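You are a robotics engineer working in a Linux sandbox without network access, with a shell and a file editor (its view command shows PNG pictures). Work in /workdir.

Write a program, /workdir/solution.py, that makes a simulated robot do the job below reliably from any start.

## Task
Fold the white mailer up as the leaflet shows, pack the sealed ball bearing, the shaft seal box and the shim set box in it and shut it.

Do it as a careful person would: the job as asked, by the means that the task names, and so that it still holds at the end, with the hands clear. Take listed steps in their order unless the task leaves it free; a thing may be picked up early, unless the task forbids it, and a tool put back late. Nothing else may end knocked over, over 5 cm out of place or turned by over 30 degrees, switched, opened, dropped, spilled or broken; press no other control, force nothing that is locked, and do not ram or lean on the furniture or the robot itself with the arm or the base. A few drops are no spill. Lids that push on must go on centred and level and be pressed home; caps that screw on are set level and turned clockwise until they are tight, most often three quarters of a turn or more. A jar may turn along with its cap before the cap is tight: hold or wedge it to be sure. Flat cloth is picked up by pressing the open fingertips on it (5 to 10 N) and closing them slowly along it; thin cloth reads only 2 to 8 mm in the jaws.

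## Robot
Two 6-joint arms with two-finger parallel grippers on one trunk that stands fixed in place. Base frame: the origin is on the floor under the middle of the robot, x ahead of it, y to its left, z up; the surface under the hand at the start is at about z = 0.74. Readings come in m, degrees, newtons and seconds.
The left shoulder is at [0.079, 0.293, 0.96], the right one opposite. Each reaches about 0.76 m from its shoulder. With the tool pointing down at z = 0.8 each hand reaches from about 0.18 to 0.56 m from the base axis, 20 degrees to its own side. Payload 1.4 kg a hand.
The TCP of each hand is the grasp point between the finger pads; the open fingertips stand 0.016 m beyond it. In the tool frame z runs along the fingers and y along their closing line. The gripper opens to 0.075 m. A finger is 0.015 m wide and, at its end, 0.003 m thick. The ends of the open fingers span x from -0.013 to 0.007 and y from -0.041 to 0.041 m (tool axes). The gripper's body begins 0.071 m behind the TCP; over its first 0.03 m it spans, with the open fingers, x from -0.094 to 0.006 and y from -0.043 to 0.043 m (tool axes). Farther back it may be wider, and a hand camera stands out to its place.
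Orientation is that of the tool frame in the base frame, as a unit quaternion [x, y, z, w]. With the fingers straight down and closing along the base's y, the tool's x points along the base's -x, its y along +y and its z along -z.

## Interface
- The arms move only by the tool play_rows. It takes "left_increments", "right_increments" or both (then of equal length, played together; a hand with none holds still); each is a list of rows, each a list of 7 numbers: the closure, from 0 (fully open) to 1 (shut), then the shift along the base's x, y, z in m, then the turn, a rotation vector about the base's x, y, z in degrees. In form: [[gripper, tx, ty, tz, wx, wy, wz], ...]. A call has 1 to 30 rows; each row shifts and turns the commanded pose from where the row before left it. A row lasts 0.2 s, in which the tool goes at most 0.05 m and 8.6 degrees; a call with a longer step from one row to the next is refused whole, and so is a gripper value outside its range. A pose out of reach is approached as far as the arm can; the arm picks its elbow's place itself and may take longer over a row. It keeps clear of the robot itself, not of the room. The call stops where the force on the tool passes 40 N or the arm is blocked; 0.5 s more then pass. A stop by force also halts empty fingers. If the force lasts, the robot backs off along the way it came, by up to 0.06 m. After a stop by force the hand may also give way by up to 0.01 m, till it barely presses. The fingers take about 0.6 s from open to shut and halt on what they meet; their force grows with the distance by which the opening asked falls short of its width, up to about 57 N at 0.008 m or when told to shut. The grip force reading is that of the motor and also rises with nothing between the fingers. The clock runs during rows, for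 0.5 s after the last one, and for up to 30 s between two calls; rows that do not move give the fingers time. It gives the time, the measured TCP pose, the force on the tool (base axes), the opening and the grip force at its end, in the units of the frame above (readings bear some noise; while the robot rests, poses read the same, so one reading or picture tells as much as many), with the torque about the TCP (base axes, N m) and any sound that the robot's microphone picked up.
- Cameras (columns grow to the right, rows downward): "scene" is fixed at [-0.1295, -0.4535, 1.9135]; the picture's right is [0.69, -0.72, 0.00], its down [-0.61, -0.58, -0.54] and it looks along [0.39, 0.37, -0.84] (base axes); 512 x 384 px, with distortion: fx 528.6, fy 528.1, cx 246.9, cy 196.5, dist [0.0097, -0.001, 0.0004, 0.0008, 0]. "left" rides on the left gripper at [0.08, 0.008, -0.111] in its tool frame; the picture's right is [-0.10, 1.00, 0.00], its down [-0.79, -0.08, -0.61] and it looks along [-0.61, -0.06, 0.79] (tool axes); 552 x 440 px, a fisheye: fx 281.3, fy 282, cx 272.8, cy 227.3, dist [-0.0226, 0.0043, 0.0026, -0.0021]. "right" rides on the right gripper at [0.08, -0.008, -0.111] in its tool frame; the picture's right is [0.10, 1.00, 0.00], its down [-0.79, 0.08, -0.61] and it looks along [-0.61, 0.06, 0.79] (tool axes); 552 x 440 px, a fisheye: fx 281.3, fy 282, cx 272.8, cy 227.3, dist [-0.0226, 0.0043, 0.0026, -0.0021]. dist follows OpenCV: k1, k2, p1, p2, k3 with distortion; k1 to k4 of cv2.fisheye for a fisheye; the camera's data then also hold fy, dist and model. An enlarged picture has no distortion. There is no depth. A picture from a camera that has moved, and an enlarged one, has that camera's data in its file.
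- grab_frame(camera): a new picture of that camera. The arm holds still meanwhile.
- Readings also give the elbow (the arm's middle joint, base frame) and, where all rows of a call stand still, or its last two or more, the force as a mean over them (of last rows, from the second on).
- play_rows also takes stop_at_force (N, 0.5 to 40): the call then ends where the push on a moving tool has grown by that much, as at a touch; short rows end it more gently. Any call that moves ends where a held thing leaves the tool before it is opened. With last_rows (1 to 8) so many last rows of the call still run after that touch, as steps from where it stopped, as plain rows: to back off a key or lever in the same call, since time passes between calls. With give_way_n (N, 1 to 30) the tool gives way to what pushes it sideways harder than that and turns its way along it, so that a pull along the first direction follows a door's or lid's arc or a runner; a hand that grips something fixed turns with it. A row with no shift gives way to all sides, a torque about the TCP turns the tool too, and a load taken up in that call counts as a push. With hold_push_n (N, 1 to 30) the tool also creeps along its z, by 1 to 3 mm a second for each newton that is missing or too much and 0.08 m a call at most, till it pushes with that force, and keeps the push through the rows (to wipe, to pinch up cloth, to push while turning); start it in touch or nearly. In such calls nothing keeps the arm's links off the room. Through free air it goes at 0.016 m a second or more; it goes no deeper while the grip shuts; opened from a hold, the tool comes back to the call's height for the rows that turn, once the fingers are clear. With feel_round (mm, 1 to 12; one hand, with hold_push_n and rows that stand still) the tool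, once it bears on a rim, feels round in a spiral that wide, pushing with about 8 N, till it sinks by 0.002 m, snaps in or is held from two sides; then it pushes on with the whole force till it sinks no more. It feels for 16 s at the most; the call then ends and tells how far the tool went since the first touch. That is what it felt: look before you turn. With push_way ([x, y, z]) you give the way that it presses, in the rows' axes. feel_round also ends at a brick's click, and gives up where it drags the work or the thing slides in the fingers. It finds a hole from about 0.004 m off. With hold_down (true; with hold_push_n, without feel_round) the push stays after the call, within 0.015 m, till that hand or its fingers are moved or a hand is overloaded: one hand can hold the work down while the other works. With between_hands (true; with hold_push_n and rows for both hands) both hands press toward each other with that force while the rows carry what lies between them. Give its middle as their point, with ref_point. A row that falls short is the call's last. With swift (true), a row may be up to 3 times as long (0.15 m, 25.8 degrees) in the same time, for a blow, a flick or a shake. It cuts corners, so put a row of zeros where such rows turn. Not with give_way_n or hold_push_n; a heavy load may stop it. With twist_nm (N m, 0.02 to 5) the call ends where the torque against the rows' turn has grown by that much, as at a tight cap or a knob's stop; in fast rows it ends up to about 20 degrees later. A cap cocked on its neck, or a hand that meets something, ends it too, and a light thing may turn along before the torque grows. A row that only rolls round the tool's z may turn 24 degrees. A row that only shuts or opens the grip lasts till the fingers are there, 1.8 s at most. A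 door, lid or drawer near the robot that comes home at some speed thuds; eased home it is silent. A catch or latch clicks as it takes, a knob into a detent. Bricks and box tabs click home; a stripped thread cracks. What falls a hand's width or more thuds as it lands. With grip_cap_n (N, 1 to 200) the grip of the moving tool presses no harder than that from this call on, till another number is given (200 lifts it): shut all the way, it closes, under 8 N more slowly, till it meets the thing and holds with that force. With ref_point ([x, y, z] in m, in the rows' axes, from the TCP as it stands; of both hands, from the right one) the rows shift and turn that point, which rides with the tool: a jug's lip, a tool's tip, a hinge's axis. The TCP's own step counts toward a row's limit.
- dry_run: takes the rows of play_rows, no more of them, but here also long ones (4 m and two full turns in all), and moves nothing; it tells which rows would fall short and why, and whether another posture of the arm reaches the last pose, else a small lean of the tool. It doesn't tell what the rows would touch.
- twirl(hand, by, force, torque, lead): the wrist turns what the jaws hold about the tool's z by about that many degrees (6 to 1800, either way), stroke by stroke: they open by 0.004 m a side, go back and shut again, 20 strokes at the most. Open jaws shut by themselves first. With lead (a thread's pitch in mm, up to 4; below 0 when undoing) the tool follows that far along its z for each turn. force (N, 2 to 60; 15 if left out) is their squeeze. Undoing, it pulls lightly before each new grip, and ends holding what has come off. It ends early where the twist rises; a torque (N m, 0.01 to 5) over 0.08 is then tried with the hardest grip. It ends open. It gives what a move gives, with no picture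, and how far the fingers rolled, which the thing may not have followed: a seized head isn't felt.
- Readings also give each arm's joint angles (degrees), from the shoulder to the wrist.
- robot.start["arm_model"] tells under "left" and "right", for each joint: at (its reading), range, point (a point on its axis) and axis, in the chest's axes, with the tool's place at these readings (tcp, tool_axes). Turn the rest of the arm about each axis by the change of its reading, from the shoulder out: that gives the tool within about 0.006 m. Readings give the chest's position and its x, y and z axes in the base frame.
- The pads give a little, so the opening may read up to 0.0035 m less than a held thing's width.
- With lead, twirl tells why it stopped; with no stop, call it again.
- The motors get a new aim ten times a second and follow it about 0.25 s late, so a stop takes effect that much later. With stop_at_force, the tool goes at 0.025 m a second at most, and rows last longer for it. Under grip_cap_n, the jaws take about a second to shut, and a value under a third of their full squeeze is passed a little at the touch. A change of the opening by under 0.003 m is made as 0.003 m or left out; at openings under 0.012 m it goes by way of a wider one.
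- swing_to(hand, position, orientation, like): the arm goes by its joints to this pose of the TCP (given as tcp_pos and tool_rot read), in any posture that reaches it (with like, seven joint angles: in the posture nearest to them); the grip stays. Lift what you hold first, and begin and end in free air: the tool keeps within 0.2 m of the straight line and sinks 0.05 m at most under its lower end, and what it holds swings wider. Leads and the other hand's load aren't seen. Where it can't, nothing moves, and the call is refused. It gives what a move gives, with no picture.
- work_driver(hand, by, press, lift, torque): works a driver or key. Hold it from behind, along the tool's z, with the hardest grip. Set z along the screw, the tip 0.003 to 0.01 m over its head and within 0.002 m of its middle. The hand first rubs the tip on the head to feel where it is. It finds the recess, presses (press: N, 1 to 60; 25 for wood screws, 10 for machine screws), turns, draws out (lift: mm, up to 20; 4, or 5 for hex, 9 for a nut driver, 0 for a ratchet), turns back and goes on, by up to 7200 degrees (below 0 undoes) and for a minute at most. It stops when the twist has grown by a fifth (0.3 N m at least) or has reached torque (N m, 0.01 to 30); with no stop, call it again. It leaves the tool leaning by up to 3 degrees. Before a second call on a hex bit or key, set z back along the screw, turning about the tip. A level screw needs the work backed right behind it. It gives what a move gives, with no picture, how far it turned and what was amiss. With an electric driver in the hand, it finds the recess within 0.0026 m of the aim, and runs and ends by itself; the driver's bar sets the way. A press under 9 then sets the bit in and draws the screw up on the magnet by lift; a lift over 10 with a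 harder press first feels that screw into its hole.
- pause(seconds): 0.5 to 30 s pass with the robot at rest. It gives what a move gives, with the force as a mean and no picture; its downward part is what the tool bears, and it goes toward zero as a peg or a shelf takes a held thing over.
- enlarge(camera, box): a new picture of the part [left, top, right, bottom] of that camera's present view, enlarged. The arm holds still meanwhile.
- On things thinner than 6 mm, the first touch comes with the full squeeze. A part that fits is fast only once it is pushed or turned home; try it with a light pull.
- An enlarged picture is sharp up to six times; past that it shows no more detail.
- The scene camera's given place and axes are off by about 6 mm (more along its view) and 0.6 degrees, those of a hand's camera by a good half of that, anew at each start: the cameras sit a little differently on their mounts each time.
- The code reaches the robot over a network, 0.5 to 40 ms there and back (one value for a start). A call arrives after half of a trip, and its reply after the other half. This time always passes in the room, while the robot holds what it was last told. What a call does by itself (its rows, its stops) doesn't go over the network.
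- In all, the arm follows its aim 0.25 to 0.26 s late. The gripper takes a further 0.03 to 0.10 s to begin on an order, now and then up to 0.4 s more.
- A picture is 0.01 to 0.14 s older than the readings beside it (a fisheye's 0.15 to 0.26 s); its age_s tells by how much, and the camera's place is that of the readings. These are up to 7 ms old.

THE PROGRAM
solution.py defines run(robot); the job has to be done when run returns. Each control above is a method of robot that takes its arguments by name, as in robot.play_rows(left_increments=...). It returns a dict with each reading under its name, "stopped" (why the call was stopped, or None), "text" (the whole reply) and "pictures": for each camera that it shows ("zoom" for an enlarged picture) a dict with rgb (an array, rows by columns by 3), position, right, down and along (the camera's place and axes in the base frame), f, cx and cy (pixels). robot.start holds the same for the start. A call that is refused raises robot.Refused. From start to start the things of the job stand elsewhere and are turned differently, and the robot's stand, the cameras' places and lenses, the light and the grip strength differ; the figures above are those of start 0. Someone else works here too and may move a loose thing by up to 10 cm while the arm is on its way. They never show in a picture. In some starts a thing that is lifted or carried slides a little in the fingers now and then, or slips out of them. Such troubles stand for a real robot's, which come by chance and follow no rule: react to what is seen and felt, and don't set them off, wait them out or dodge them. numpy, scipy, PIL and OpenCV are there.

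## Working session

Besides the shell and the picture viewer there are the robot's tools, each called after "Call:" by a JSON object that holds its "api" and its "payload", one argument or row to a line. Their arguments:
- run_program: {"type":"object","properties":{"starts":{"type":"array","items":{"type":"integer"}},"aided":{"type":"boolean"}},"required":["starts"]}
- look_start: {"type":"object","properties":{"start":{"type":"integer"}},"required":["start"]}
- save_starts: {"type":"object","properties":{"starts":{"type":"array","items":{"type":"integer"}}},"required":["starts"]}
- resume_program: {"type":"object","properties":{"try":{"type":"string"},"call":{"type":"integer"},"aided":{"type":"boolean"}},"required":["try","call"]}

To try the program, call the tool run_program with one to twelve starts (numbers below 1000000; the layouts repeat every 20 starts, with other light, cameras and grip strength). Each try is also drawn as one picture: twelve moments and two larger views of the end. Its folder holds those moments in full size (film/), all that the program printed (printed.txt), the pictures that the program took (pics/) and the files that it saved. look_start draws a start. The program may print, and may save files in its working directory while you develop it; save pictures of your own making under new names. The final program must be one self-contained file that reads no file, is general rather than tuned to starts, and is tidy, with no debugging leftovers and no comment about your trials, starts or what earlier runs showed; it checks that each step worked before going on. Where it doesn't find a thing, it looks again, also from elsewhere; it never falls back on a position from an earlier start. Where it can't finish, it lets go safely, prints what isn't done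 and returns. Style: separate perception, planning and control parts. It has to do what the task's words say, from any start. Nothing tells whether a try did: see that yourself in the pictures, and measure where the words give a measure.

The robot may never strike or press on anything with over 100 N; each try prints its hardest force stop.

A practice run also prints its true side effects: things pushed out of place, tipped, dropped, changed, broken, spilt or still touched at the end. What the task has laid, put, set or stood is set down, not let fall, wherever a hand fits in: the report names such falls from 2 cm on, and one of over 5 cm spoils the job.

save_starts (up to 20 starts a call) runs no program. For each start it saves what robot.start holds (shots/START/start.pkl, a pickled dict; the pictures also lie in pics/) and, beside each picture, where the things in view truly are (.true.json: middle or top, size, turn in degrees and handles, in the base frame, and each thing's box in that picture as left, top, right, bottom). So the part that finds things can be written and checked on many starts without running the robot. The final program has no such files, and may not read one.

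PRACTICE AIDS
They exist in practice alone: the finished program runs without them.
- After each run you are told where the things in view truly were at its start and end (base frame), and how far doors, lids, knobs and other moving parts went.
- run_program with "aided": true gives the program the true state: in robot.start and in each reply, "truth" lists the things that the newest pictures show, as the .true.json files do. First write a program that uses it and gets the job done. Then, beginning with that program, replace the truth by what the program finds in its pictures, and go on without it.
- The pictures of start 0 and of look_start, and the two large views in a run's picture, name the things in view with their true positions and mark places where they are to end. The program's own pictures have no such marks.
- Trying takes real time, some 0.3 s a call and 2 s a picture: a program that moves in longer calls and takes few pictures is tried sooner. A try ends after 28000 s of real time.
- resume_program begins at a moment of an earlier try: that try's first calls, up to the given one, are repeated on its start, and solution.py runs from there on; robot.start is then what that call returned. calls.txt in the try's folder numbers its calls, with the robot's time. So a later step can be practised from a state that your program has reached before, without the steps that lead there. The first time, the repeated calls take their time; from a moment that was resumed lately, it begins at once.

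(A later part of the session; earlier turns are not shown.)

```bash
cd /workdir && cat src/c_plan.py
```

```text
# ======================================================================================
# Planning
# ======================================================================================

OPEN = 75.0
DOWN = np.diag([-1.0, 1.0, -1.0])
MIRROR = np.diag([1.0, -1.0, 1.0, 1.0])
RIM = 65.7
U, V, Z = np.eye(3)

# One leg of a path: the pose, jaw opening (mm) and load (N, N m) to end with (None: as they are),
# the longest step (mm), the least number of rows, and whether to go by the joints.
Way = namedtuple("Way", "pose gap load step rows free", defaults=(None, None, None, 25, 1, False))
NO_LOAD = np.zeros(6)


def tool(yaw=0, out=0, lean=0):
    """The right hand pointing down, turned by yaw, with its wrist out to its side and leaning toward the robot."""
    return rot_y(-lean) @ rot_x(out) @ rot_z(yaw) @ DOWN


def spot(panel, angles, u, v, z=CARD / 2):
    """Where a point of the flat blank is at these fold angles (mm)."""
    return apply(panel_pose(panel, angles), np.array([u, v, z]) * MM) / MM


def crease_moment(length, angle):
    """What it takes to bend a crease of that length (mm) by an angle from its rest, in N m."""
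    return 1.2 * length * MM * np.clip(angle / 7, -1, 1)


def ramp(x, *pairs):
    return np.interp(x, *zip(*pairs))


def rolled(outer, turn):
    """The angles of the right side's creases when they have that turn in all."""
    top = ramp(turn - outer, (0, 0), (100, 80), (160, 90))
    return {"right outer wall": outer, "right wall top": top, "right inner wall": turn - outer - top}


def behind(rot, gap, inward):
    """The lower corner of the face of the open finger that pushes along inward."""
    return 7, -np.sign(rot[:, 1] @ inward) * gap / 2, 16


def foremost(rot, way):
    """The part of the shut fingertips that leads along a way."""
    x, y, _ = np.clip(12 * (way @ rot), -1, 1)
    return 1 + 6 * x, CARD * y, 16


class Station:
    """Paths on the mailer. They are written for the right hand and mirrored for the left."""

    def __init__(self, frame, hand):
        self.frame = frame
        self.flip = MIRROR if hand == "left" else np.eye(4)

    def pose(self, rot, place, point=TIP, carrier=np.eye(4)):
        """The pose that has a point of the tool at a place, perhaps on a panel that carries it."""
        local = pose(rot, (np.array(place, float) - rot @ np.array(point, float)) * MM)
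        return self.frame @ self.flip @ carrier @ local @ self.flip

    def way(self, rot, place, point=TIP, carrier=np.eye(4), push=None, at=None, twist=(0, 0, 0), **options):
        """A leg to that pose. The tool pushes (N) at its point, or at another place, and twists (N m)."""
        goal = self.pose(rot, place, point, carrier)
        if push is not None:
            frame = self.frame @ self.flip
            force = frame[:3, :3] @ np.array(push, float)
            where = apply(carrier, np.array(place) * MM) if at is None else np.array(at) * MM
            torque = frame[:3, :3] @ np.array(twist, float) * np.linalg.det(self.flip)
            options["load"] = np.r_[force, np.cross(apply(frame, where) - goal[:3, 3], force) + torque]
        return Way(goal, **options)

    # ---- Holding the card down

    def hold(self, u, v, rot, force, brace=0 * Z, z=CARD):
        """The way above a place, and the ways to press on it, braced against what the other hand will do."""
        place, point = np.array([u, v, z]), foremost(rot, -Z)
        return (self.way(rot, place + 12 * Z, point, gap=0),
                [self.way(rot, place, point, step=5), self.way(rot, place, point, push=-force * Z, rows=3),
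                 self.way(rot, place, point, push=brace - force * Z, rows=2)])

    # ---- Prying a flat panel up by the friction of a fingertip on its edge, then swinging it from behind.
    #      The tool is turned a little, so that the fingertip's lowest corner meets the edge first.

    def pry(self, rot, gap, edge, inward, crease, top, squeeze):
        """The way beside the edge, the ways to bear on it, the ways up along edge(angle), and the ways off."""
        point, flat = behind(rot, gap, inward), edge(0) * [1, 1, 0]
        bear = [self.way(rot, flat - 5 * inward - 5 * Z, point, step=4),
                self.way(rot, flat + 12 * inward - 4 * Z, point, rows=4),
                self.way(rot, flat + 14 * inward - Z, point, rows=4),
                self.way(rot, flat - 3 * Z, point, rows=4, push=squeeze * inward),
                self.way(rot, flat + Z, point, rows=4, push=squeeze * inward)]
        rise = []
        for angle in spaced(0, top, top / 10):
            across = unit(edge(angle + 1) - edge(angle))
            lift = crease_moment(crease, angle) * np.radians(1) / (np.linalg.norm(edge(angle + 1) - edge(angle)) * MM)
            rise.append(self.way(rot, edge(angle), point, push=lift * across + squeeze * (across[2] * inward - across @ inward * Z)))
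        off = [self.way(rot, edge(0.55 * top), point, push=2 * inward, rows=3),
               self.way(rot, edge(0.55 * top) - 14 * inward, point, load=NO_LOAD, rows=2)]
        return self.way(rot, flat - 5 * inward + 8 * Z, point, gap=gap), bear, rise, off

    def swing(self, rot, gap, hinge, inward, width, angle, effort=0, **options):
        """A finger behind a panel: the edge lies on the finger's face, from upright on its tip lies on the panel."""
        along, across = sind(angle) * Z - cosd(angle) * inward, cosd(angle) * Z + sind(angle) * inward
        place = np.array([*hinge, CARD / 2]) + width * along - CARD / 2 * across
        place += ramp(angle, (75, 10), (95, 0)) * unit(0.17 * inward - Z) - ramp(angle, (75, 0), (95, 13)) * along
        push = effort / (width * MM) * across + ramp(angle, (40, 2), (75, 0)) * inward
        return self.way(rot, place, behind(rot, gap, inward), gap=gap, **({"push": push} if effort else {}), **options)

    def wing_lift(self):
        rot, hinge, width = tool(-7, 10, 20), (192, -86.8), 53.9

        def edge(angle):
            return spot("right lid wing", {"right lid wing": angle}, hinge[0], hinge[1] - width, 0)

        def way(angle, effort=0, more=0, **options):
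            return self.swing(rot, 56, hinge, V, width + more, angle, effort * crease_moment(110, angle), **options)

        under = [way(13, more=9, step=6), way(17, step=6)]
        away = [way(75, load=NO_LOAD, rows=2), way(45, step=15), way(35, more=25)]
        return self.pry(rot, 56, edge, V, 110, 42, 6), under, [way(a, 1) for a in spaced(17, 105, 7.5)], away

    def front_start(self, v=-60, press=24, yaw=90):
        """One fingertip stands on the floor behind the crease, the other nips the edge, and the hand rolls over the first."""
        def way(lean, span, z, press=0, effort=0, **options):
            rot, turn = tool(yaw, 8, lean), effort * crease_moment(190, 3 - lean)
            return self.way(rot, [-54, v, z], behind(rot, span, -U), twist=turn * V,
                            push=turn / 0.063 * (cosd(lean) * Z - sind(lean) * U) - press * Z, **options)

        stand = [way(4, OPEN, CARD, step=4), way(3, OPEN, CARD, press, rows=6)]
        nip = [way(3, 70, CARD, press, gap=0, rows=5), Way(rows=3)]
        roll = [way(lean, 69, CARD, press, 1) for lean in spaced(3, -43, 3.5)]
        off = [way(-22, 69, CARD, 15, rows=6), way(-22, OPEN, CARD, 6, gap=OPEN, rows=3), way(-22, OPEN, 20, load=NO_LOAD)]
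        return way(4, OPEN, 12, gap=OPEN), stand, nip, roll, off

    def front_lift(self, start):
        hinge, width = (-61.5, -70), 62.7

        def way(angle, effort=0, more=0, **options):
            rot, gap = tool(90, ramp(angle, (15, 8), (100, 35)), 10), ramp(angle, (50, 56), (110, 36))
            return self.swing(rot, gap, hinge, U, width + more, angle, effort * crease_moment(190, angle), **options)

        first = max(15, start - 9)
        under = [way(first - 3, more=9, step=6), way(first, step=6)]
        away = [way(a, (a - 75) / 80) for a in spaced(152, 80, 9)] + [way(70, load=NO_LOAD, rows=2), way(70, more=30)]
        return under, [way(a, 1) for a in spaced(first, 152, 6.6)], away

    # ---- The back wall, carried by the lid's wing with the lid folding back

    def on_wing(self, back, lid, wing, depth=17, effort=0, **options):
        wall, top = effort * crease_moment(190, back), effort * crease_moment(175, lid)
        carrier = panel_pose("right lid wing", {"back wall": back, "lid": lid, "right lid wing": wing})
        return self.way(rot_z(4) @ tool(0, 90), [170, -86.8 - depth, CARD / 2], carrier=carrier,
                        push=(cosd(back) * Z - sind(back) * U) * (wall - top) / 0.063, twist=-top * V,
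                        at=[61.5 + 63 * cosd(back), -60, 63 * sind(back)], **options)

    def back_fold(self, angles):
        wall, lid, wing = (angles[name] for name in ("back wall", "lid", "right lid wing"))

        def way(angle):
            fade, bend = ramp(angle, (wall, 1), (wall + 45, 0)), ramp([angle, wall], (40, 0), (75, -32), (152, -108))
            return self.on_wing(angle, bend[0] + fade * (lid - bend[1]), 35 + fade * (wing - 35), effort=1, step=15)

        reach = [self.on_wing(wall, lid, wing + 8, 85, gap=24), self.on_wing(wall, lid, wing + 3, 58), self.on_wing(wall, lid, wing, step=8)]
        back = [self.on_wing(152 - 66 * t, -108 + 52 * t, 35, effort=1 - t, step=15) for t in spaced(0, 1, 0.1)]
        away = [Way(load=NO_LOAD, rows=2), Way(gap=34, rows=3), self.on_wing(86, -56, 35, 85, step=15)]
        return reach, [way(angle) for angle in spaced(wall, 152, 5)], back + away

    # ---- An ear pinched and twisted, far enough to spring back to a right angle

    def on_ear(self, wall, wall_angle, angle, back=0, turn=0, tilt=0, effort=0, **options):
        sign, ear = -1 if wall == "front" else 1, f"right {wall} ear"
        rot = np.array([[0, 0, -sign], [-sign, 0, 0], [0, 1, 0]]) @ rot_y(0 if wall == "front" else -35)
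        return self.way(rot_x(turn) @ rot_y(-tilt) @ rot, [sign * (61.5 + 42), -94.8 - 34, CARD / 2 - tilt / 8],
                        (1 + turn / 4, 0, 16 + back), panel_pose(ear, {wall + " wall": wall_angle, ear: angle}),
                        push=0 * Z, twist=-sign * effort * crease_moment(57, angle) * Z, **options)

    def ear_twist(self, wall, wall_angle, start):
        """A front ear is met turned, to spare the wrist's range; a back ear tilted, to pass the lid's wing."""
        first, tilt, gap = (max(start, 18), 0, 56) if wall == "front" else (start, 20, 26)

        def way(angle, back=0, **options):
            return self.on_ear(wall, wall_angle + tilt * ramp(angle, (start, 0.4), (50, 0)), angle, back, **options)

        reach = [self.on_ear(wall, wall_angle, start, back, start - first, tilt, gap=gap, step=10) for back in (38, 0)]
        return (reach, way(first, gap=0, rows=6), [way(a, effort=1) for a in spaced(first, 152, 6.4)],
                [way(a, effort=(a - 86) / 66) for a in spaced(152, 86, 6.4)] + [Way(gap=24, rows=2), way(86, 45, step=15)])

    def steady(self, wall_angle, ear_angle):
        """A back ear pinched and drawn down: it stands the back wall nearly upright against the weight of the lid.

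        Leaning out, the wall lifts its other ear under the side wall's top; leaning in, it gets under that top itself."""
        reach = [self.on_ear("back", wall_angle, ear_angle, back, gap=26, step=10) for back in (38, 0)]
        draw = [self.on_ear("back", angle, ear_angle) for angle in spaced(wall_angle, 84, 3)]
        return reach, [Way(gap=0, rows=4), *draw, Way(rows=2)], [Way(gap=24, rows=3), self.on_ear("back", 87, ear_angle, 45, step=15)]

    # ---- A side wall rolled in: one finger turns the inner wall over, the other comes to back the outer wall

    def side_lift(self):
        def edge(turn):
            return spot("right inner wall", rolled(0.35 * turn, turn), 0, -228.9, 0)

        return self.pry(tool(-6, 10, 8), 56, edge, V, 180, 75, 5)

    def on_side(self, turn):
        """The inner fingertip on the inner wall, when the side's three creases have that turn in all.

        On the way down it slides toward the free edge: its drag creases the wall's top, which then presses the tabs home."""
        angles = rolled(ramp(turn, (25, 6), (47, 14), (75, 33), (125, 82), (145, 90)), turn)
        depth = ramp(turn, (65, 40), (110, 43), (135, 44), (180, 44), (245, 55), (270, 52))
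        tip = spot("right inner wall", angles, -8, -168 - depth, 0)
        if turn < 65:
            tip = spot("right inner wall", angles, -8, -228.9, 0) + 21 * (cosd(65) * V - sind(65) * Z)
        out = ramp(turn, (150, 45), (180, 40), (215, 15), (248, -5), (270, 0))
        span = (tip[1] + 99.6) / cosd(out) + 55 * sind(max(0, -out))
        gap = ramp(turn, (70, 0), (135, 74), (168, 74), (180, min(74, span)))
        across = np.array([0, sind(turn), cosd(turn)])
        push = ramp(turn, (25, 1), (115, 1.3), (135, 3)) * across if turn < 180 else -3 * Z
        return self.way(tool(0, out, 8), tip, (1, gap / 2, 16), gap=gap, push=push)

    def side_roll(self, sprung):
        """The ways under the side, those that raise it, that turn its inner wall down, and that close it.

        A side that has sprung back is raised by the outer finger, as its inner wall is bent over already."""
        def low(v, z, gap=0, **options):
            return self.way(tool(0, 45, 8), [-8, v, z], (1, -gap / 2, 16), gap=gap, **options)

        if sprung:
            over, under = 195, [low(-172, 66, 74), low(-138, 32, 74, step=8)]
            rise = [*(low(v, 31, 74, push=4 * V) for v in spaced(-138, -100, 5)), self.on_side(over)._replace(rows=6)]
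        else:
            over, under = 167, [low(-250, 24), low(-236, 9, step=8), low(-219, 9, step=8)]
            rise = [*map(self.on_side, spaced(20, over, 7))]
        return under, rise, [*map(self.on_side, spaced(over, 240, 7))], [*map(self.on_side, spaced(240, 270, 4))]

    def astride_side(self, z, **options):
        return self.way(tool(0, 0, 8), [-8, -95, z], **options)

    def side_stroke(self, height, squeeze):
        """The jaws slide down the double wall. It closes as they get farther from its top, and they drag its tabs into their slots."""
        return [self.astride_side(z, push=-min(1.5 * squeeze, 16) * Z, rows=rows) for z, rows in ((height - 2, 4), (height - 26, 10))]

    def side_press(self):
        """The way above the double wall, and the ways to press its top home."""
        def way(z, **options):
            return self.way(tool(90), [0, -90, z], **options)

        return way(78, gap=0), [way(67, step=4), way(66, push=-21 * Z, rows=5), Way(rows=2)]

    def on_front(self, z=42, **options):
        """The jaws astride the front wall of the finished tray."""
        return self.way(tool(90, 20), [-61.5, -35, z], **options)

    # ---- The lid's wings and its tuck, each pinched and twisted

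    def wing_twist(self, angles, start, first, last):
        """The tool meets the wing at the first angle that its wrist allows, and turns it on to the last."""
        first, rest = max(start, first), max(0.58 * last, first)

        def way(angle, depth=20, turn=0, effort=0, **options):
            carrier = panel_pose("right lid wing", {**angles, "right lid wing": angle})
            return self.way(rot_x(-turn) @ rot_z(-20) @ tool(0, 90), [192 - depth / 3, -86.8 - depth, CARD / 2 - turn / 5],
                            carrier=carrier, push=0 * Z, twist=-effort * crease_moment(110, 90) * carrier[:3, 0], **options)

        return ([way(start, depth, first - start, gap=36, step=12) for depth in (70, 20)], way(first, gap=0, rows=5),
                [way(a, effort=1) for a in spaced(first, last, 6.4)],
                [way(a, effort=(a - rest) / (last - rest)) for a in spaced(last, rest, 6.4)] + [Way(gap=26, rows=2), way(rest, 70, step=15)])

    def tuck_twist(self, angles):
        """An open finger draws the lid up by the tuck's edge, till the tuck stands between the jaws."""
        wall, start = angles["back wall"], angles["back wall"] + angles["lid"]

        def at(slope, angle, reach):
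            return spot("tuck", {"back wall": wall, "lid": slope - wall, "tuck": angle}, 244 + reach, -20)

        def draw(slope, beyond=-3, **options):
            rot, down = tool(90, 35, 4), sind(4) * U - cosd(4) * Z
            place = at(slope, angles["tuck"], 56.6) + beyond * U + ramp(slope, (27, 17), (42, 24), (75, 38)) * down
            return self.way(rot, place, behind(rot, OPEN, -U), gap=OPEN, **options)

        def twist(slope, angle, bend=0, lift=0, reach=18, **options):
            across, turn = cosd(slope) * Z - sind(slope) * U, bend * crease_moment(165, 90)
            return self.way(tool(90, 35, slope + angle - 90), at(slope, angle, reach), at=at(slope, angle, 0), twist=-turn * V,
                            push=(lift * crease_moment(175, 90) - turn) / 0.119 * across, **options)

        slopes = spaced(start, max(78, start + 5), 4)
        return (draw(start, 12), [draw(a, push=1.3 * (cosd(a) * Z - sind(a) * U) - 1.5 * U) for a in slopes],
                twist(74, 24, gap=0, rows=8),
                [twist(ramp(a, (24, 74), (116, 54)), a, 1) for a in spaced(24, 116, 7)] + [Way(rows=7)]
                + [twist(54 + 52 * t, 116 - 54 * t, 1 - t, t) for t in spaced(0, 1, 0.1)] + [Way(rows=10)],
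                [twist(a, 62) for a in spaced(106, 82, 6)] + [Way(gap=40, rows=3), twist(82, 62, reach=80)])

    # ---- The lid shut by the open jaws: the far finger draws it over, the near one bends the tuck in

    def on_lid(self, slope, reach, lean, gap=OPEN, off=0 * Z, push=0 * Z, **options):
        """The far fingertip on the lid, that far (mm) from the tuck's crease, and near the hand that holds the box."""
        rot, place = tool(90, 30, lean), spot("lid", {"back wall": 90, "lid": slope - 90}, 244 - reach, 40, 0)
        return self.way(rot, place + off, behind(rot, gap, -U), gap=gap, push=push, **options)

    def astride(self, slope, angle, reach, off=0, **options):
        """The near fingertip on the tuck as well."""
        angles = {"back wall": 90, "lid": slope - 90, "tuck": angle}
        span = spot("lid", angles, 244 - reach, 0, 0) - spot("tuck", angles, 244 + ramp(angle, (90, 38), (130, 34)), 0, -off)
        return self.on_lid(slope, reach, np.degrees(np.arctan2(span[2], span[0])), np.linalg.norm(span), **options)

    def lid_tuck(self, start, rest):
        """The way behind the lid, the ways that bend the tuck, and those that put it in behind the front wall."""
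        over, low = max(start, 115), max(start, 136)

        def draw(slope, beyond=0):
            return self.on_lid(slope, ramp(slope, (85, 0), (100, 14)), ramp(slope, (75, 0), (115, -18), (145, 10)),
                               off=beyond * U - ramp(slope, (85, 17), (100, 0)) * Z, push=ramp(slope, (start, 0), (over + 1, -1.2)) * U)

        def bend(angle):
            return self.astride(over, angle, ramp(angle, (rest, 14), (128, 40)),
                                push=ramp(angle, (rest, -1), (90, 1), (128, 1.5)) * U - ramp(angle, (rest, 0), (128, 6)) * Z)

        def lower(slope):
            return self.astride(slope, 128, 40, push=ramp(slope, (115, 1.5), (128, -0.5), (136, 0)) * U - ramp(slope, (130, 6), (140, 4)) * Z)

        return (draw(start, 14),
                [*map(draw, spaced(start, over, 4)), self.astride(over, rest, 14, 9, push=-U, rows=4),
                 *map(bend, [*spaced(rest, 128, 6), 128, 128]), *map(lower, spaced(over, low, 3.5))],
                [*map(lower, spaced(low, 163, 3.4)),
                 *(self.on_lid(slope, 40, lean, gap, push=-4.5 * Z) for slope, gap, lean in ((164, 38, 26), (165, 44, 15), (167, 52, 7), (169, OPEN, 2))),
                 *(self.on_lid(slope, 40, -2, push=-5 * Z) for slope in spaced(169, 180, 2.8))])

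    def lid_press(self, force):
        return self.on_lid(180, 40, -2, push=-force * Z, rows=4)

    # ---- The parts

    def set_down(self, part, grasp, lean):
        """The ways past the lid and over the box's wall, those down to its floor and along it, and the way up from there."""
        rot = tool(0, 0, lean) if part.across else tool(90, lean)
        taken = self.flip @ inverse(self.frame) @ grasp @ self.flip
        lowered, slid = part.places

        def way(v, z, u=2, rot=rot, **options):
            return self.way(rot, [u, v, z + GRIP_HEIGHT], **options)

        return ([way(-215, CARRY, -10, taken[:3, :3]), way(-205, CARRY, -10), way(-155, RIM + 16), way(lowered, RIM + 16), Way(rows=2)],
                [way(lowered, 14, step=14), way(lowered, 7, step=3), way(slid, 7, step=3), way(slid, CARD + 1, step=2)],
                way(slid, RIM + 20, step=14))


GRIP_HEIGHT = 6
CARRY = 28


def raised(p, height):
    return pose(place=height * MM * Z) @ p


def grasps(part, place):
    """The poses in which the jaws can take a part, each with its lean."""
    for turn in np.arange(0, 360, part.symmetry):
        for lean in (10, 18, 26):
            rot = rot_z(heading(place) + turn) @ tool(0, 0, lean)
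            yield pose(rot, place[:3, 3] + GRIP_HEIGHT * MM * Z - rot @ np.array(TIP) * MM), lean


def aside(lean, place):
    """The ways that carry a part to a place on the table and set it down there, and the way up from it."""
    rot = tool(0, 0, lean)
    down = pose(rot, place + GRIP_HEIGHT * MM * Z - rot @ np.array(TIP) * MM)
    return [Way(raised(down, CARRY)), Way(rows=2)], [Way(raised(down, 8), step=8), Way(raised(down, 1), step=2)], Way(raised(down, 55))


def patch(frame, *bounds):
    """The plots of the ground that lie in a rectangle of a frame: u from and to, v from and to."""
    uv = (GROUND - frame[:2, 3] / MM) @ frame[:2, :2]
    return ((uv > bounds[::2]) & (uv < bounds[1::2])).all(-1)


def under_blank(frame, margin=0):
    plots = (OUTLINE.label((GROUND - frame[:2, 3] / MM) @ frame[:2, :2]) < 255).astype(np.uint8)
    return cv2.dilate(plots, np.ones((1 + 2 * round(margin / PLOT),) * 2)) > 0


def under_part(part, place, margin):
    length, width = np.array(part.size[:2]) / 2 + margin
    return patch(place, -length, length, -width, width)


def first_place(table):
    """Where the blank lies while its back wall is folded: in front of the robot, and short of what stands behind it."""
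    ahead = GROUND[:, 0, 0]
    blocked = (table[:, abs(GROUND[0, :, 1]) < 110].mean(1) < 0.6) & (ahead > 560)
    return pose(place=[np.clip(ahead[blocked].min(initial=1000) - 312, 285, 325) * MM, 0, TABLE])


# Where it lies while the tray is folded, and where the tray stands while its lid is.
SECOND_PLACE = pose(place=[0.374, 0, TABLE])
LAST_PLACE = pose(rot_z(-2.5), [0.355, -0.004, TABLE])


def between(start, goal):
    """The frames through which the mailer slides."""
    distance, angle = apart(start, goal)
    return [blend(start, goal, t) for t in (0, *spaced(0, 1, 1 / max(3, distance / 0.012, angle / 3)))]


def swept(start, place):
    """The plots that the blank passes on its way to a place."""
    return np.any([under_blank(blend(start, place, t)) for t in np.linspace(0, 1, 16)], 0)


def wing_work(place):
    """The plots that the right hand needs at the lid's wing."""
    return patch(place, 160, 270, -215, 0)


def tray_work(place):
    """The plots that the blank and the hands need while the tray is folded, and that lie under its lid."""
    return under_blank(place) | patch(place, -30, 60, -275, 275) | patch(place, -125, 300, -178, 178)


def free_place(part, lean, near, shoulder, needed, table, others):
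    """Where a part is best set aside, lying lengthwise: within reach, clear of the work, of the table's edges and of others."""
    def share(plots, length, width):
        return cv2.blur(plots.astype(np.float32), (round(width / PLOT) | 1, round(length / PLOT) | 1))

    length, width = np.array(part.size[:2]) + 24
    far = np.maximum(0, np.linalg.norm(GROUND - shoulder[:2] / MM, axis=-1) - 505) + np.maximum(0, 287 + 2 * lean - GROUND[..., 0])
    cost = (3000 * share(needed | ~table, length, width) + 6000 * share(others, length, 105) + 300 * share(~table, 150, 150)
            + 5 * far + 0.15 * np.linalg.norm(GROUND - near[:2] / MM, axis=-1))
    return np.r_[GROUND.reshape(-1, 2)[cost.argmin()] * MM, TABLE]


def crowding(grasp, others):
    """How much of the room for the open fingers is taken."""
    return sum((patch(pose(rot_z(heading(grasp)), grasp[:3, 3]), -22, 14, side - 14, side + 14) & others).sum() for side in (-42, 42))


def slide(hand, frames, u, v, rot, force):
    """The ways of a fingertip that presses on the blank and takes it through these frames."""
    ways = [Station(frame, hand).hold(u, v, rot, force)[1][1]._replace(rows=1) for frame in frames]
    for before, way in zip(ways, ways[1:]):
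        way.load[:3] += 0.55 * force * unit(way.pose[:3, 3] - before.pose[:3, 3] + 1e-6 * Z)
    return ways[1:] + [ways[-1]._replace(rows=3)]


# Where the right hand stands over the mailer to look at it.
VANTAGE = tool(20, 0, 0), (-25, -135, 170)
LID_VANTAGE = tool(75, 15, 15), (70, -170, 200)
SHUT_VANTAGE = tool(85, 32, 5), (-15, -150, 190)

# Where the right hand stands (turn, place in mm) to see the blank and learn its arm's errors.
SURVEY = [(tool(0, 0, 6), (310, -125, 980)), (tool(10, 10, 25), (480, -130, 880)), (tool(0, 50, 0), (420, -150, 860)),
          (tool(-45, 5, 0), (370, -130, 850)), (tool(25, 10, 8), (370, -220, 830)), (tool(90, 35, 10), (370, -110, 850)),
          (tool(90, 5, -5), (290, -160, 830)), (tool(30, 0, -10), (340, -130, 880))]

# Where it stands to search the table.
SEARCH = [(tool(0, 5, 15), (430, -250, 930)), (tool(10, 10, 30), (520, -190, 940)), (tool(0, 5, 0), (310, -270, 930)),
          (tool(0, 0, 10), (400, -120, 960)), (tool(-20, 20, 20), (480, -330, 900))]
```

```bash
cd /workdir && cat src/f_job.py
```

```text
PARK = {hand: Station(np.eye(4), hand).pose(tool(30, 10), [320, -345, 960]) for hand in HANDS}
SLANT = tool(90, 30)
SET_TIME = 6
NIP = 15
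HIGH = 170
FULL_GRIP = 200
TRIES = 3
STROKES = ((37, 9.5), (35, 9.8), (38, 9.3), (33, 10.0), (40, 9.6), (35, 9.2))
SIDE_WALL = ("outer wall", "wall top", "inner wall")


class Hands:
    """Moves that all steps of the job share."""

    def __init__(self, arms, eyes):
        self.arms = arms
        self.eyes = eyes

    def station(self, hand):
        return Station(self.eyes.frame, hand)

    def route(self, hand, way, height=105):
        """The ways up from where the hand is, across above that height (mm) and down to a pose."""
        level = TABLE + height * MM
        up, over = self.arms.aim(hand).copy(), way.pose.copy()
        for p in (up, over):
            p[2, 3] += max(0, level - apply(p, np.array(TIP) * MM)[2])
        ease = [Way(pose(place=[0, 0, min(rest, over[2, 3] - way.pose[2, 3])]) @ way.pose, step=step)
                for rest, step in ((0.025, 25), (0.008, 10), (0, 4))]
        return [Way(up, load=NO_LOAD), Way(over, gap=way.gap, free=True, step=40), *ease, Way(rows=2)]

    def travel(self, ways, height=105):
        """Brings free hands to the ends of these ways, and goes on once if the move is cut short."""
        for _ in range(2):
            arrived = self.arms.move({hand: self.route(hand, way, height) for hand, way in ways.items()})
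            for hand in ways:
                self.arms.resume(hand)
            if arrived:
                return

    def go(self, ways, height=105):
        self.travel(ways, height)
        self.arms.settle(*ways)

    def park(self, *hands):
        self.travel({hand: Way(PARK[hand]) for hand in hands})

    def hold(self, hand, u, v, rot=SLANT, force=18, brace=0 * Z, other=None, height=105, z=CARD):
        """Presses the card down with one hand, while the other goes to its own start."""
        above, press = self.station(hand).hold(u, v, rot, force, brace, z)
        self.go({hand: above, **({OTHER[hand]: other} if other else {})}, height)
        self.arms.move({hand: press})

    def hold_rim(self, hand, other, height):
        self.hold(hand, -45, -84, tool(0, 55), 12, other=other, height=height, z=RIM - 2)

    def let_go(self, *hands):
        self.arms.move({hand: [Way(load=NO_LOAD, rows=3), Way(raised(self.arms.aim(hand), 15), step=8)] for hand in hands})

    def relax(self, hand):
        """The ways that take the load off a hand where it stands, so that it does not jump when its jaws open."""
        return [Way(self.arms.where(hand), load=NO_LOAD, rows=3), Way(rows=2)]

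    def drop_card(self, hand, gap=30, distance=45):
        """Opens the jaws and draws the fingers back along themselves."""
        back = self.arms.where(hand) @ pose(place=-distance * MM * Z)
        self.arms.move({hand: [*self.relax(hand), Way(gap=gap, rows=3), Way(back, step=12)]})

    def pinch(self, hand, way):
        """Shuts the jaws, and tells whether they have card between them."""
        self.arms.move({hand: [way]}, grip_cap_n=FULL_GRIP)
        return 0.9 < self.arms.opening(hand) < 7

    def inspect(self, expect={}, vantage=None):
        """Looks at the mailer with both hands, if need be again from higher up."""
        rot, place = vantage or (VANTAGE if self.eyes.angles["right outer wall"] < 45 else LID_VANTAGE)
        for shift in ((0, 0, 0), (20, 0, 70), (-20, -40, 50)):
            self.travel({hand: self.station(hand).way(rot, np.add(place, shift), gap=OPEN) for hand in HANDS})
            if self.eyes.look(expect):
                return
        raise Trouble("the mailer was lost from sight")

    def until(self, done, step, trouble):
        """Does a step till it has worked."""
        for _ in range(2 * TRIES):
            if done():
                return
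            step()
        if not done():
            raise Trouble(trouble)

    def repeat(self, step, least, *names):
        """Does a step till some panels rest at that angle or more."""
        self.until(lambda: min(self.eyes.angles[name] for name in names) >= least, step, f"the {' and '.join(names)} would not stay folded")

    def withdraw(self):
        """Takes the load off both hands, opens them and lifts them clear."""
        self.arms.move({hand: [*self.relax(hand), Way(gap=max(30, self.arms.opening(hand) + 8), rows=3)] for hand in HANDS},
                       grip_cap_n=FULL_GRIP)
        self.travel({hand: Way(PARK[hand], gap=OPEN) for hand in HANDS}, 220)


class Packer(Hands):
    """Finds the parts, sets them aside and packs them."""

    def search(self, part):
        """Looks over the table with both hands till one sees the part."""
        for rot, place in SEARCH:
            self.travel({hand: Station(np.eye(4), hand).way(rot, place, gap=OPEN) for hand in HANDS}, HIGH)
            if any(self.eyes.sight(part, [self.eyes.view(self.eyes.shoot(hand))]) for hand in (part.hand, OTHER[part.hand])):
                return
        raise Trouble(f"the {part.name} is nowhere to be seen")

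    def holds(self, part):
        return abs(self.arms.opening(part.hand) - part.size[1] + 1) < 5

    def close_in(self, part, grasp):
        """Brings the open jaws down round a part, looking again on the way, and tells the grasp, or None if the part is not there."""
        hand = part.hand
        self.go({hand: Way(raised(grasp, 55), gap=OPEN)}, HIGH)
        for height, leeway, step in ((24, 20, 12), (0, 6, 6)):
            if not self.eyes.sight(part, [self.eyes.view(self.eyes.shoot(hand))]):
                return None
            guess, grasp = grasp, min((found[0] for found in grasps(part, self.eyes.parts[part])), key=lambda p: apart(p, grasp)[1])
            if apart(grasp, guess)[0] > leeway * MM or apart(grasp, guess)[1] > 15:
                return None
            self.arms.move({hand: [Way(raised(grasp, height), step=step), Way(rows=2)]})
        return grasp if apply(self.arms.where(hand) - grasp, np.array(TIP) * MM)[2] < 6 * MM else None

    def pick(self, part):
        """Takes a part up, and tells the grasp and its lean."""
        hand, arm = part.hand, self.arms.arm[part.hand]
        self.park(OTHER[hand])
        for _ in range(8):
            if part not in self.eyes.parts:
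                self.search(part)
            others = self.eyes.others(part)
            grasp, lean = min(grasps(part, self.eyes.parts.pop(part)),
                              key=lambda found: arm.strain(found[0]) + found[1] / 100 + crowding(found[0], others) / 5)
            grasp = self.close_in(part, grasp)
            if grasp is None:
                continue
            self.arms.settle(hand, within=2)
            self.arms.move({hand: [Way(gap=0), Way(rows=6)]}, grip_cap_n=part.squeeze)
            if self.holds(part) and self.carry(part, [Way(raised(grasp, CARRY), step=10)]):
                del self.eyes.parts[part]
                return grasp, lean
            self.arms.move({hand: [Way(gap=OPEN, rows=3), Way(raised(grasp, 55))]})
        raise Trouble(f"the {part.name} could not be picked up")

    def carry(self, part, ways):
        """Moves a part, and tells whether it is still in the jaws."""
        self.arms.move({part.hand: ways}, carrying=True)
        return self.holds(part)

    def put(self, part, over, down, up):
        """Carries a part over a place, sets it down unless it has slipped out, and lifts the open jaws from there."""
        if self.carry(part, over):
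            self.arms.settle(part.hand, within=2)
            shift = pose(place=-self.eyes.askew(part))
            self.carry(part, [Way(shift @ way.pose, step=way.step) for way in down] + [Way(rows=2)])
            self.arms.move({part.hand: [Way(gap=part.size[1] + 10), Way(rows=3), up, Way(rows=2)]})
        else:
            self.travel({part.hand: up._replace(gap=OPEN)})

    def make_room(self, needed):
        """Sets aside the parts that lie on these plots of the table."""
        for part in PARTS:
            shoulder = self.arms.arm[part.hand].chain.points[0]
            for _ in range(TRIES):
                if part not in self.eyes.parts:
                    self.search(part)
                if not (under_part(part, self.eyes.parts[part], 2) & needed).any():
                    break
                grasp, lean = self.pick(part)
                place = free_place(part, lean, grasp[:3, 3], shoulder, needed, self.eyes.table, self.eyes.others(part))
                self.put(part, *aside(lean, place))
                self.eyes.sight(part, [self.eyes.view(self.eyes.shoot(part.hand))])

    def pack(self, part):
        """Sets a part down in the box. One that slips out on the way is looked for and taken again."""
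        for _ in range(4):
            self.put(part, *self.station(part.hand).set_down(part, *self.pick(part)))
            if self.eyes.in_box(part):
                self.eyes.packed.add(part)
            self.inspect()
            if part in self.eyes.packed:
                return
        raise Trouble(f"the {part.name} could not be packed")


class Tray(Hands):
    """Lays the blank out and folds it into an open tray."""

    def survey(self):
        """Finds the blank, and looks at it from several sides to learn the arms' errors."""
        for height in (0, 30, 60):
            self.eyes.frame, sightings = None, []
            for rot, place in SURVEY:
                shift = pose(place=[0, 0 if self.eyes.frame is None else 0.6 * self.eyes.frame[1, 3], height * MM])
                self.arms.move({hand: [Way(Station(shift, hand).pose(rot, place), gap=OPEN, free=True, step=40), Way(rows=3)]
                                for hand in HANDS})
                for hand in HANDS:
                    self.arms.resume(hand)
                    shot = self.eyes.shoot(hand)
                    sightings.append((shot, self.eyes.sight_blank(shot)))
            if self.eyes.learn(sightings):
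                return
        raise Trouble("the blank was not seen well enough")

    def bring(self, goal, slide_to):
        """Slides the mailer till it is near a pose."""
        def near(distance, angle):
            return np.less(apart(self.eyes.frame, goal), (distance * MM, angle)).all()

        for _ in range(TRIES + 1):
            if not near(9, 3.5):
                slide_to(goal)
                self.inspect()
        if not near(30, 10):
            raise Trouble("the mailer would not slide into place")

    def tow(self, goal, hand="right"):
        """Slides the tray to a pose by its front wall."""
        self.park(OTHER[hand])
        self.go({hand: self.station(hand).on_front(80, gap=30)}, HIGH)
        self.arms.move({hand: [self.station(hand).on_front(step=10)]})
        if self.pinch(hand, Way(gap=0, rows=4)):
            self.arms.move({hand: [Station(frame, hand).on_front() for frame in between(self.eyes.frame, goal)] + [Way(rows=2)]})
            self.arms.settle(hand, within=3)
            self.eyes.frame = goal
        self.drop_card(hand)

    def drag(self, spots, goal):
        """Slides the blank to a pose under a fingertip of each hand, on the spot that suits its arm."""
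        start = self.eyes.frame
        chosen = {hand: min(((*place, tool(yaw), 5) for place in spots for yaw in (-20, 20, 60)),
                            key=lambda hold: sum(self.arms.arm[hand].strain(Station(frame, hand).hold(*hold)[0].pose)
                                                 for frame in (start, goal))) for hand in HANDS}
        holds = {hand: self.station(hand).hold(*chosen[hand]) for hand in HANDS}
        self.go({hand: holds[hand][0] for hand in HANDS})
        self.arms.move({hand: holds[hand][1] for hand in HANDS})
        self.arms.move({hand: slide(hand, between(start, goal), *chosen[hand]) for hand in HANDS})
        self.let_go(*HANDS)
        self.eyes.frame = goal

    def pry(self, hand, plan):
        """Pries a flat panel up by its edge."""
        _, bear, rise, off = plan
        self.arms.move({hand: bear})
        self.arms.follow(hand, rise)
        self.arms.move({hand: off})

    def raise_wing(self):
        """Stands the lid's right wing up as a handle."""
        pry, under, over, away = self.station("right").wing_lift()
        lifted = self.eyes.angles["right lid wing"] > 16
        self.hold("left", 185, -60, tool(90, 38, 10), 17, 2.5 * V, under[0] if lifted else pry[0], 60)
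        if not lifted:
            self.pry("right", pry)
        self.arms.move({"right": under})
        self.arms.follow("right", over)
        self.arms.move({"right": away})
        self.let_go("left")
        self.inspect({"right lid wing": 52})

    def fold_back_wall(self, hand="right"):
        self.repeat(self.raise_wing, 28 if self.eyes.angles["back wall"] < 20 else 0, "right lid wing")
        reach, over, away = self.station(hand).back_fold(self.eyes.angles)
        self.hold(OTHER[hand], -18, -45, tool(90, 30, 10), other=reach[0], height=60)
        self.arms.move({hand: reach[1:]})
        self.arms.settle(hand)
        if self.pinch(hand, Way(gap=0, rows=3)) and self.arms.follow(hand, over, hold=SET_TIME):
            self.arms.move({hand: away})
        else:
            self.drop_card(hand)
        self.let_go(OTHER[hand])
        self.inspect({"back wall": 77, "lid": -60, "right lid wing": 42, "left back ear": -10, "right back ear": -10})

    def start_front_wall(self, hand="right"):
        above, stand, nip, roll, off = self.station(hand).front_start()
        self.park(OTHER[hand])
        self.go({hand: above}, 60)
        self.arms.move({hand: stand})
        self.arms.move({hand: nip}, grip_cap_n=NIP)
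        self.arms.move({hand: roll})
        self.arms.move({hand: off})
        self.inspect({"front wall": 19})

    def fold_front_wall(self, hand="right"):
        self.repeat(self.start_front_wall, 12, "front wall")
        under, over, away = self.station(hand).front_lift(self.eyes.angles["front wall"])
        self.hold(OTHER[hand], 20, -50, tool(90, 36), 23, -1.5 * U, under[0], 60)
        self.arms.move({hand: under[1:]}, grip_cap_n=FULL_GRIP)
        self.arms.follow(hand, over, hold=SET_TIME)
        self.arms.move({hand: away})
        self.let_go(OTHER[hand])
        self.inspect({"front wall": 85, "left front ear": -10, "right front ear": -10})

    def fold_ears(self, hand):
        angles = self.eyes.angles
        self.hold(OTHER[hand], 0, -195, tool(-10), 10)
        for wall in ("front", "back"):
            if angles[f"{hand} {wall} ear"] >= 72:
                continue
            reach, pinch, over, away = self.station(hand).ear_twist(wall, angles[wall + " wall"], angles[f"{hand} {wall} ear"])
            self.go({hand: reach[0]}, 85)
            self.arms.move({hand: reach[1:]})
            if self.pinch(hand, pinch):
                self.arms.follow(hand, over, 8, 2)
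                self.arms.move({hand: away})
            else:
                self.drop_card(hand)
        self.let_go(OTHER[hand])
        self.inspect({f"{hand} {wall} ear": 85 for wall in ("front", "back")})

    def fold_side(self, hand):
        clicks = self.arms.clicks
        self.until(lambda: self.arms.clicks > clicks, partial(self.roll_side, hand), f"the {hand} wall would not lock")
        above, press = self.station(hand).side_press()
        self.park(OTHER[hand])
        self.go({hand: above}, 80)
        self.arms.move({hand: press}, grip_cap_n=FULL_GRIP)
        self.let_go(hand)
        walls = [f"{hand} {name}" for name in (*SIDE_WALL, "front ear", "back ear")]
        self.eyes.angles.update(dict.fromkeys([*walls, "front wall", "back wall"], 90))
        self.inspect({"lid": -61})

    def lift_side(self, hand):
        pry = self.station(hand).side_lift()
        self.hold(OTHER[hand], 0, -45, SLANT, 20, 2.5 * V, pry[0])
        self.pry(hand, pry)
        self.let_go(OTHER[hand])
        self.inspect({f"{hand} {name}": angle for name, angle in zip(SIDE_WALL, (6, 17, 1))})

    def roll_side(self, hand):
        """Rolls a side wall in over its ears and locks it. One that gets away from the fingers is let spring back."""
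        other, names = OTHER[hand], [f"{hand} {name}" for name in SIDE_WALL]
        sprung = self.eyes.angles[names[-1]] > 35
        self.until(lambda: sprung or spot(names[-1], self.eyes.angles, 0, SIGN[hand] * 228.9)[2] > 20, partial(self.lift_side, hand),
                   f"the {hand} wall would not come off the table")
        under, rise, sink, home = self.station(hand).side_roll(sprung)
        self.hold(other, 0, -45, SLANT, 20, 2.5 * V, under[0])
        self.arms.move({hand: under})
        turned = self.arms.follow(hand, rise) and self.outward(hand, self.arms.aim(hand)) + 7 > self.outward(hand, self.arms.where(hand))
        self.let_go(other)
        if turned:
            self.eyes.angles.update(dict.fromkeys(names, 90))
        if turned and self.turn_down(hand, sink, home):
            self.arms.move({hand: [*self.relax(hand), Way(gap=28, rows=2), self.station(hand).astride_side(85)]})
        else:
            self.drop_card(hand, OPEN, 80)
            self.inspect(dict(zip(names, (55, 50, 55) if turned else (42, 30, 10))))

    def outward(self, hand, place):
        """How far (mm) the fingertips of a pose are from the box's middle, toward the hand's own side."""
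        return SIGN[hand] * apply(inverse(self.eyes.frame) @ place, np.array(TIP) * MM)[1] / MM

    def turn_down(self, hand, sink, home):
        """Turns the inner wall down into its slots. For the first side, the other hand stands the back wall upright."""
        other, angles = OTHER[hand], self.eyes.angles
        reach, draw, away = self.station(other).steady(angles["back wall"], angles[other + " back ear"])
        first = angles[other + " inner wall"] < 90
        if first:
            self.go({other: reach[0]}, 85)
            self.arms.move({other: reach[1:] + draw})
        clicks = self.arms.clicks
        if self.arms.follow(hand, sink) and self.arms.move({hand: home}):
            for height, gap in STROKES:
                self.eyes.frame = self.eyes.frame @ pose(place=SIGN[hand] * (self.outward(hand, self.arms.where(hand)) - 95) * MM * V)
                if self.arms.clicks > clicks or not self.stroke(hand, height, gap):
                    break
        if first:
            self.arms.move({other: away})
        return self.arms.clicks > clicks

    def stroke(self, hand, height, gap):
        """Strokes the double wall downward from a height, and tells whether the jaws had the wall between them."""
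        self.arms.move({hand: [*self.relax(hand), Way(gap=17), Way(rows=2), self.station(hand).astride_side(height, step=6), Way(rows=2)]})
        self.arms.move({hand: [Way(gap=gap), Way(rows=6)]})
        return 6 < self.arms.opening(hand) < 18 and self.arms.move({hand: self.station(hand).side_stroke(height, self.arms.squeeze(hand))})


class Lid(Hands):
    """Folds the lid's wings and its tuck, and shuts it."""

    def fold_wing(self, side):
        """The hand on the wing's side can turn it only so far; the other hand does the rest."""
        name = side + " lid wing"
        self.repeat(partial(self.twist_wing, side, side, 20, 136, 2), 62, name)
        self.eyes.angles[name] = min(self.eyes.angles[name], 77)
        self.repeat(partial(self.twist_wing, side, OTHER[side], 84, 147, SET_TIME), 80, name)

    def twist_wing(self, side, hand, first, last, time):
        name = side + " lid wing"
        reach, pinch, over, away = self.station(side).wing_twist(self.eyes.angles, self.eyes.angles[name], first, last)
        self.park(OTHER[hand])
        self.go({hand: reach[0]}, HIGH)
        self.arms.move({hand: reach[1:]})
        twisted = self.pinch(hand, pinch) and self.arms.move({hand: over})
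        if twisted:
            self.arms.wait(time)
            self.arms.move({hand: away})
        else:
            self.drop_card(hand)
        self.inspect({name: 0.58 * last if twisted else self.eyes.angles[name], "lid": -60})

    def twist_tuck(self, hand="right"):
        beyond, draw, pinch, over, away = self.station(hand).tuck_twist(self.eyes.angles)
        self.hold_rim(OTHER[hand], beyond, HIGH)
        self.arms.move({hand: draw})
        if self.pinch(hand, pinch):
            self.arms.move({hand: over})
            self.arms.move({hand: away})
        else:
            self.drop_card(hand)
        self.let_go(OTHER[hand])
        self.inspect({"lid": -14, "tuck": 60})

    def tuck_in(self, hand):
        """Draws the lid over with its tuck behind the front wall, and tells whether it stayed in the jaws."""
        other, angles = OTHER[hand], self.eyes.angles
        beyond, bend, enter = self.station(hand).lid_tuck(angles["back wall"] + angles["lid"], angles["tuck"])
        if angles["lid"] < 15:
            self.hold_rim(other, beyond, 240)
        else:
            self.go({hand: beyond}, 240)
        bent = self.arms.track(hand, bend, [0, 2])
        self.let_go(other)
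        self.arms.move({other: [self.station(other).way(*SHUT_VANTAGE, gap=OPEN)]})
        return bent and self.arms.track(hand, enter, [2])

    def press_lid(self, hand):
        """Presses the lid home, and tells whether the finger on it came down to the rim."""
        for force in (14, 26):
            self.arms.move({hand: [self.station(hand).lid_press(force)]})
            if abs(apply(self.arms.where(hand) - self.arms.aim(hand), np.array(TIP) * MM)[2] + 2 * MM) < 7 * MM:
                self.arms.wait(SET_TIME)
                self.let_go(hand)
                return True
        return False

    def shut(self, hand="right"):
        """Shuts the lid, and tells whether it was felt to go home and is seen to stay there."""
        if self.eyes.angles["lid"] > 70:
            self.go({hand: Way(raised(self.station(hand).lid_press(0).pose, 30), gap=OPEN)})
        home = (self.eyes.angles["lid"] > 70 or self.tuck_in(hand)) and self.press_lid(hand)
        if not home:
            self.drop_card(hand, OPEN, 60)
        self.travel({hand: self.station(hand).way(*SHUT_VANTAGE, gap=OPEN) for hand in HANDS})
        if self.eyes.uncovered():
            self.eyes.angles["lid"] = 55  # it may stand anywhere between upright and its tuck on the rim
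            self.inspect({"lid": -7, "tuck": 70})
            return False
        self.eyes.angles.update({side + " lid wing": 89 for side in HANDS})
        self.inspect({"lid": 88, "tuck": 78}, SHUT_VANTAGE)
        return home and self.eyes.angles["lid"] > 81

    def close_lid(self):
        if not any(self.shut() for _ in range(TRIES + 1)):
            raise Trouble("the lid would not stay shut")


class Job(Packer, Tray, Lid):
    """The steps of the leaflet, with the packing before the lid."""

    def lay_out(self):
        place = first_place(self.eyes.table)
        self.make_room(swept(self.eyes.frame, place) | wing_work(place) | tray_work(SECOND_PLACE))
        self.inspect()
        self.bring(place, partial(self.drag, [(-10, -140), (45, -140), (95, -122)]))

    def move_on(self):
        self.make_room(swept(self.eyes.frame, SECOND_PLACE) | tray_work(SECOND_PLACE))
        self.bring(SECOND_PLACE, partial(self.drag, [(-10, -140)]))

    def steps(self):
        def fold(what, step, least, *names):
            return "fold " + what, partial(self.repeat, step, least, *names)

        return [("find the blank", self.survey), ("lay it out", self.lay_out),
                fold("the back wall", self.fold_back_wall, 66, "back wall"), ("move it on", self.move_on),
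                fold("the front wall", self.fold_front_wall, 72, "front wall"),
                *(fold(f"the {side} ears", partial(self.fold_ears, side), 72, side + " front ear", side + " back ear") for side in HANDS[::-1]),
                *((f"fold the {side} wall", partial(self.fold_side, side)) for side in HANDS),
                *(("pack the " + part.name, partial(self.pack, part)) for part in PARTS),
                *((f"fold the {side} wing", partial(self.fold_wing, side)) for side in HANDS),
                ("draw the tray near", partial(self.bring, LAST_PLACE, self.tow)),
                fold("the tuck", self.twist_tuck, 45, "tuck"), ("shut the lid", self.close_lid)]


def run(robot):
    arms = Arms(robot)
    job = Job(arms, Eyes(arms))
    steps = job.steps()
    try:
        while steps:
            steps[0][1]()
            del steps[0]
        print("The mailer is packed and shut.")
    except (Trouble, robot.Refused) as trouble:
        print(f"Stopped, as {trouble}. Not done: " + ", ".join(name for name, _ in steps) + ".")
    job.withdraw()
```

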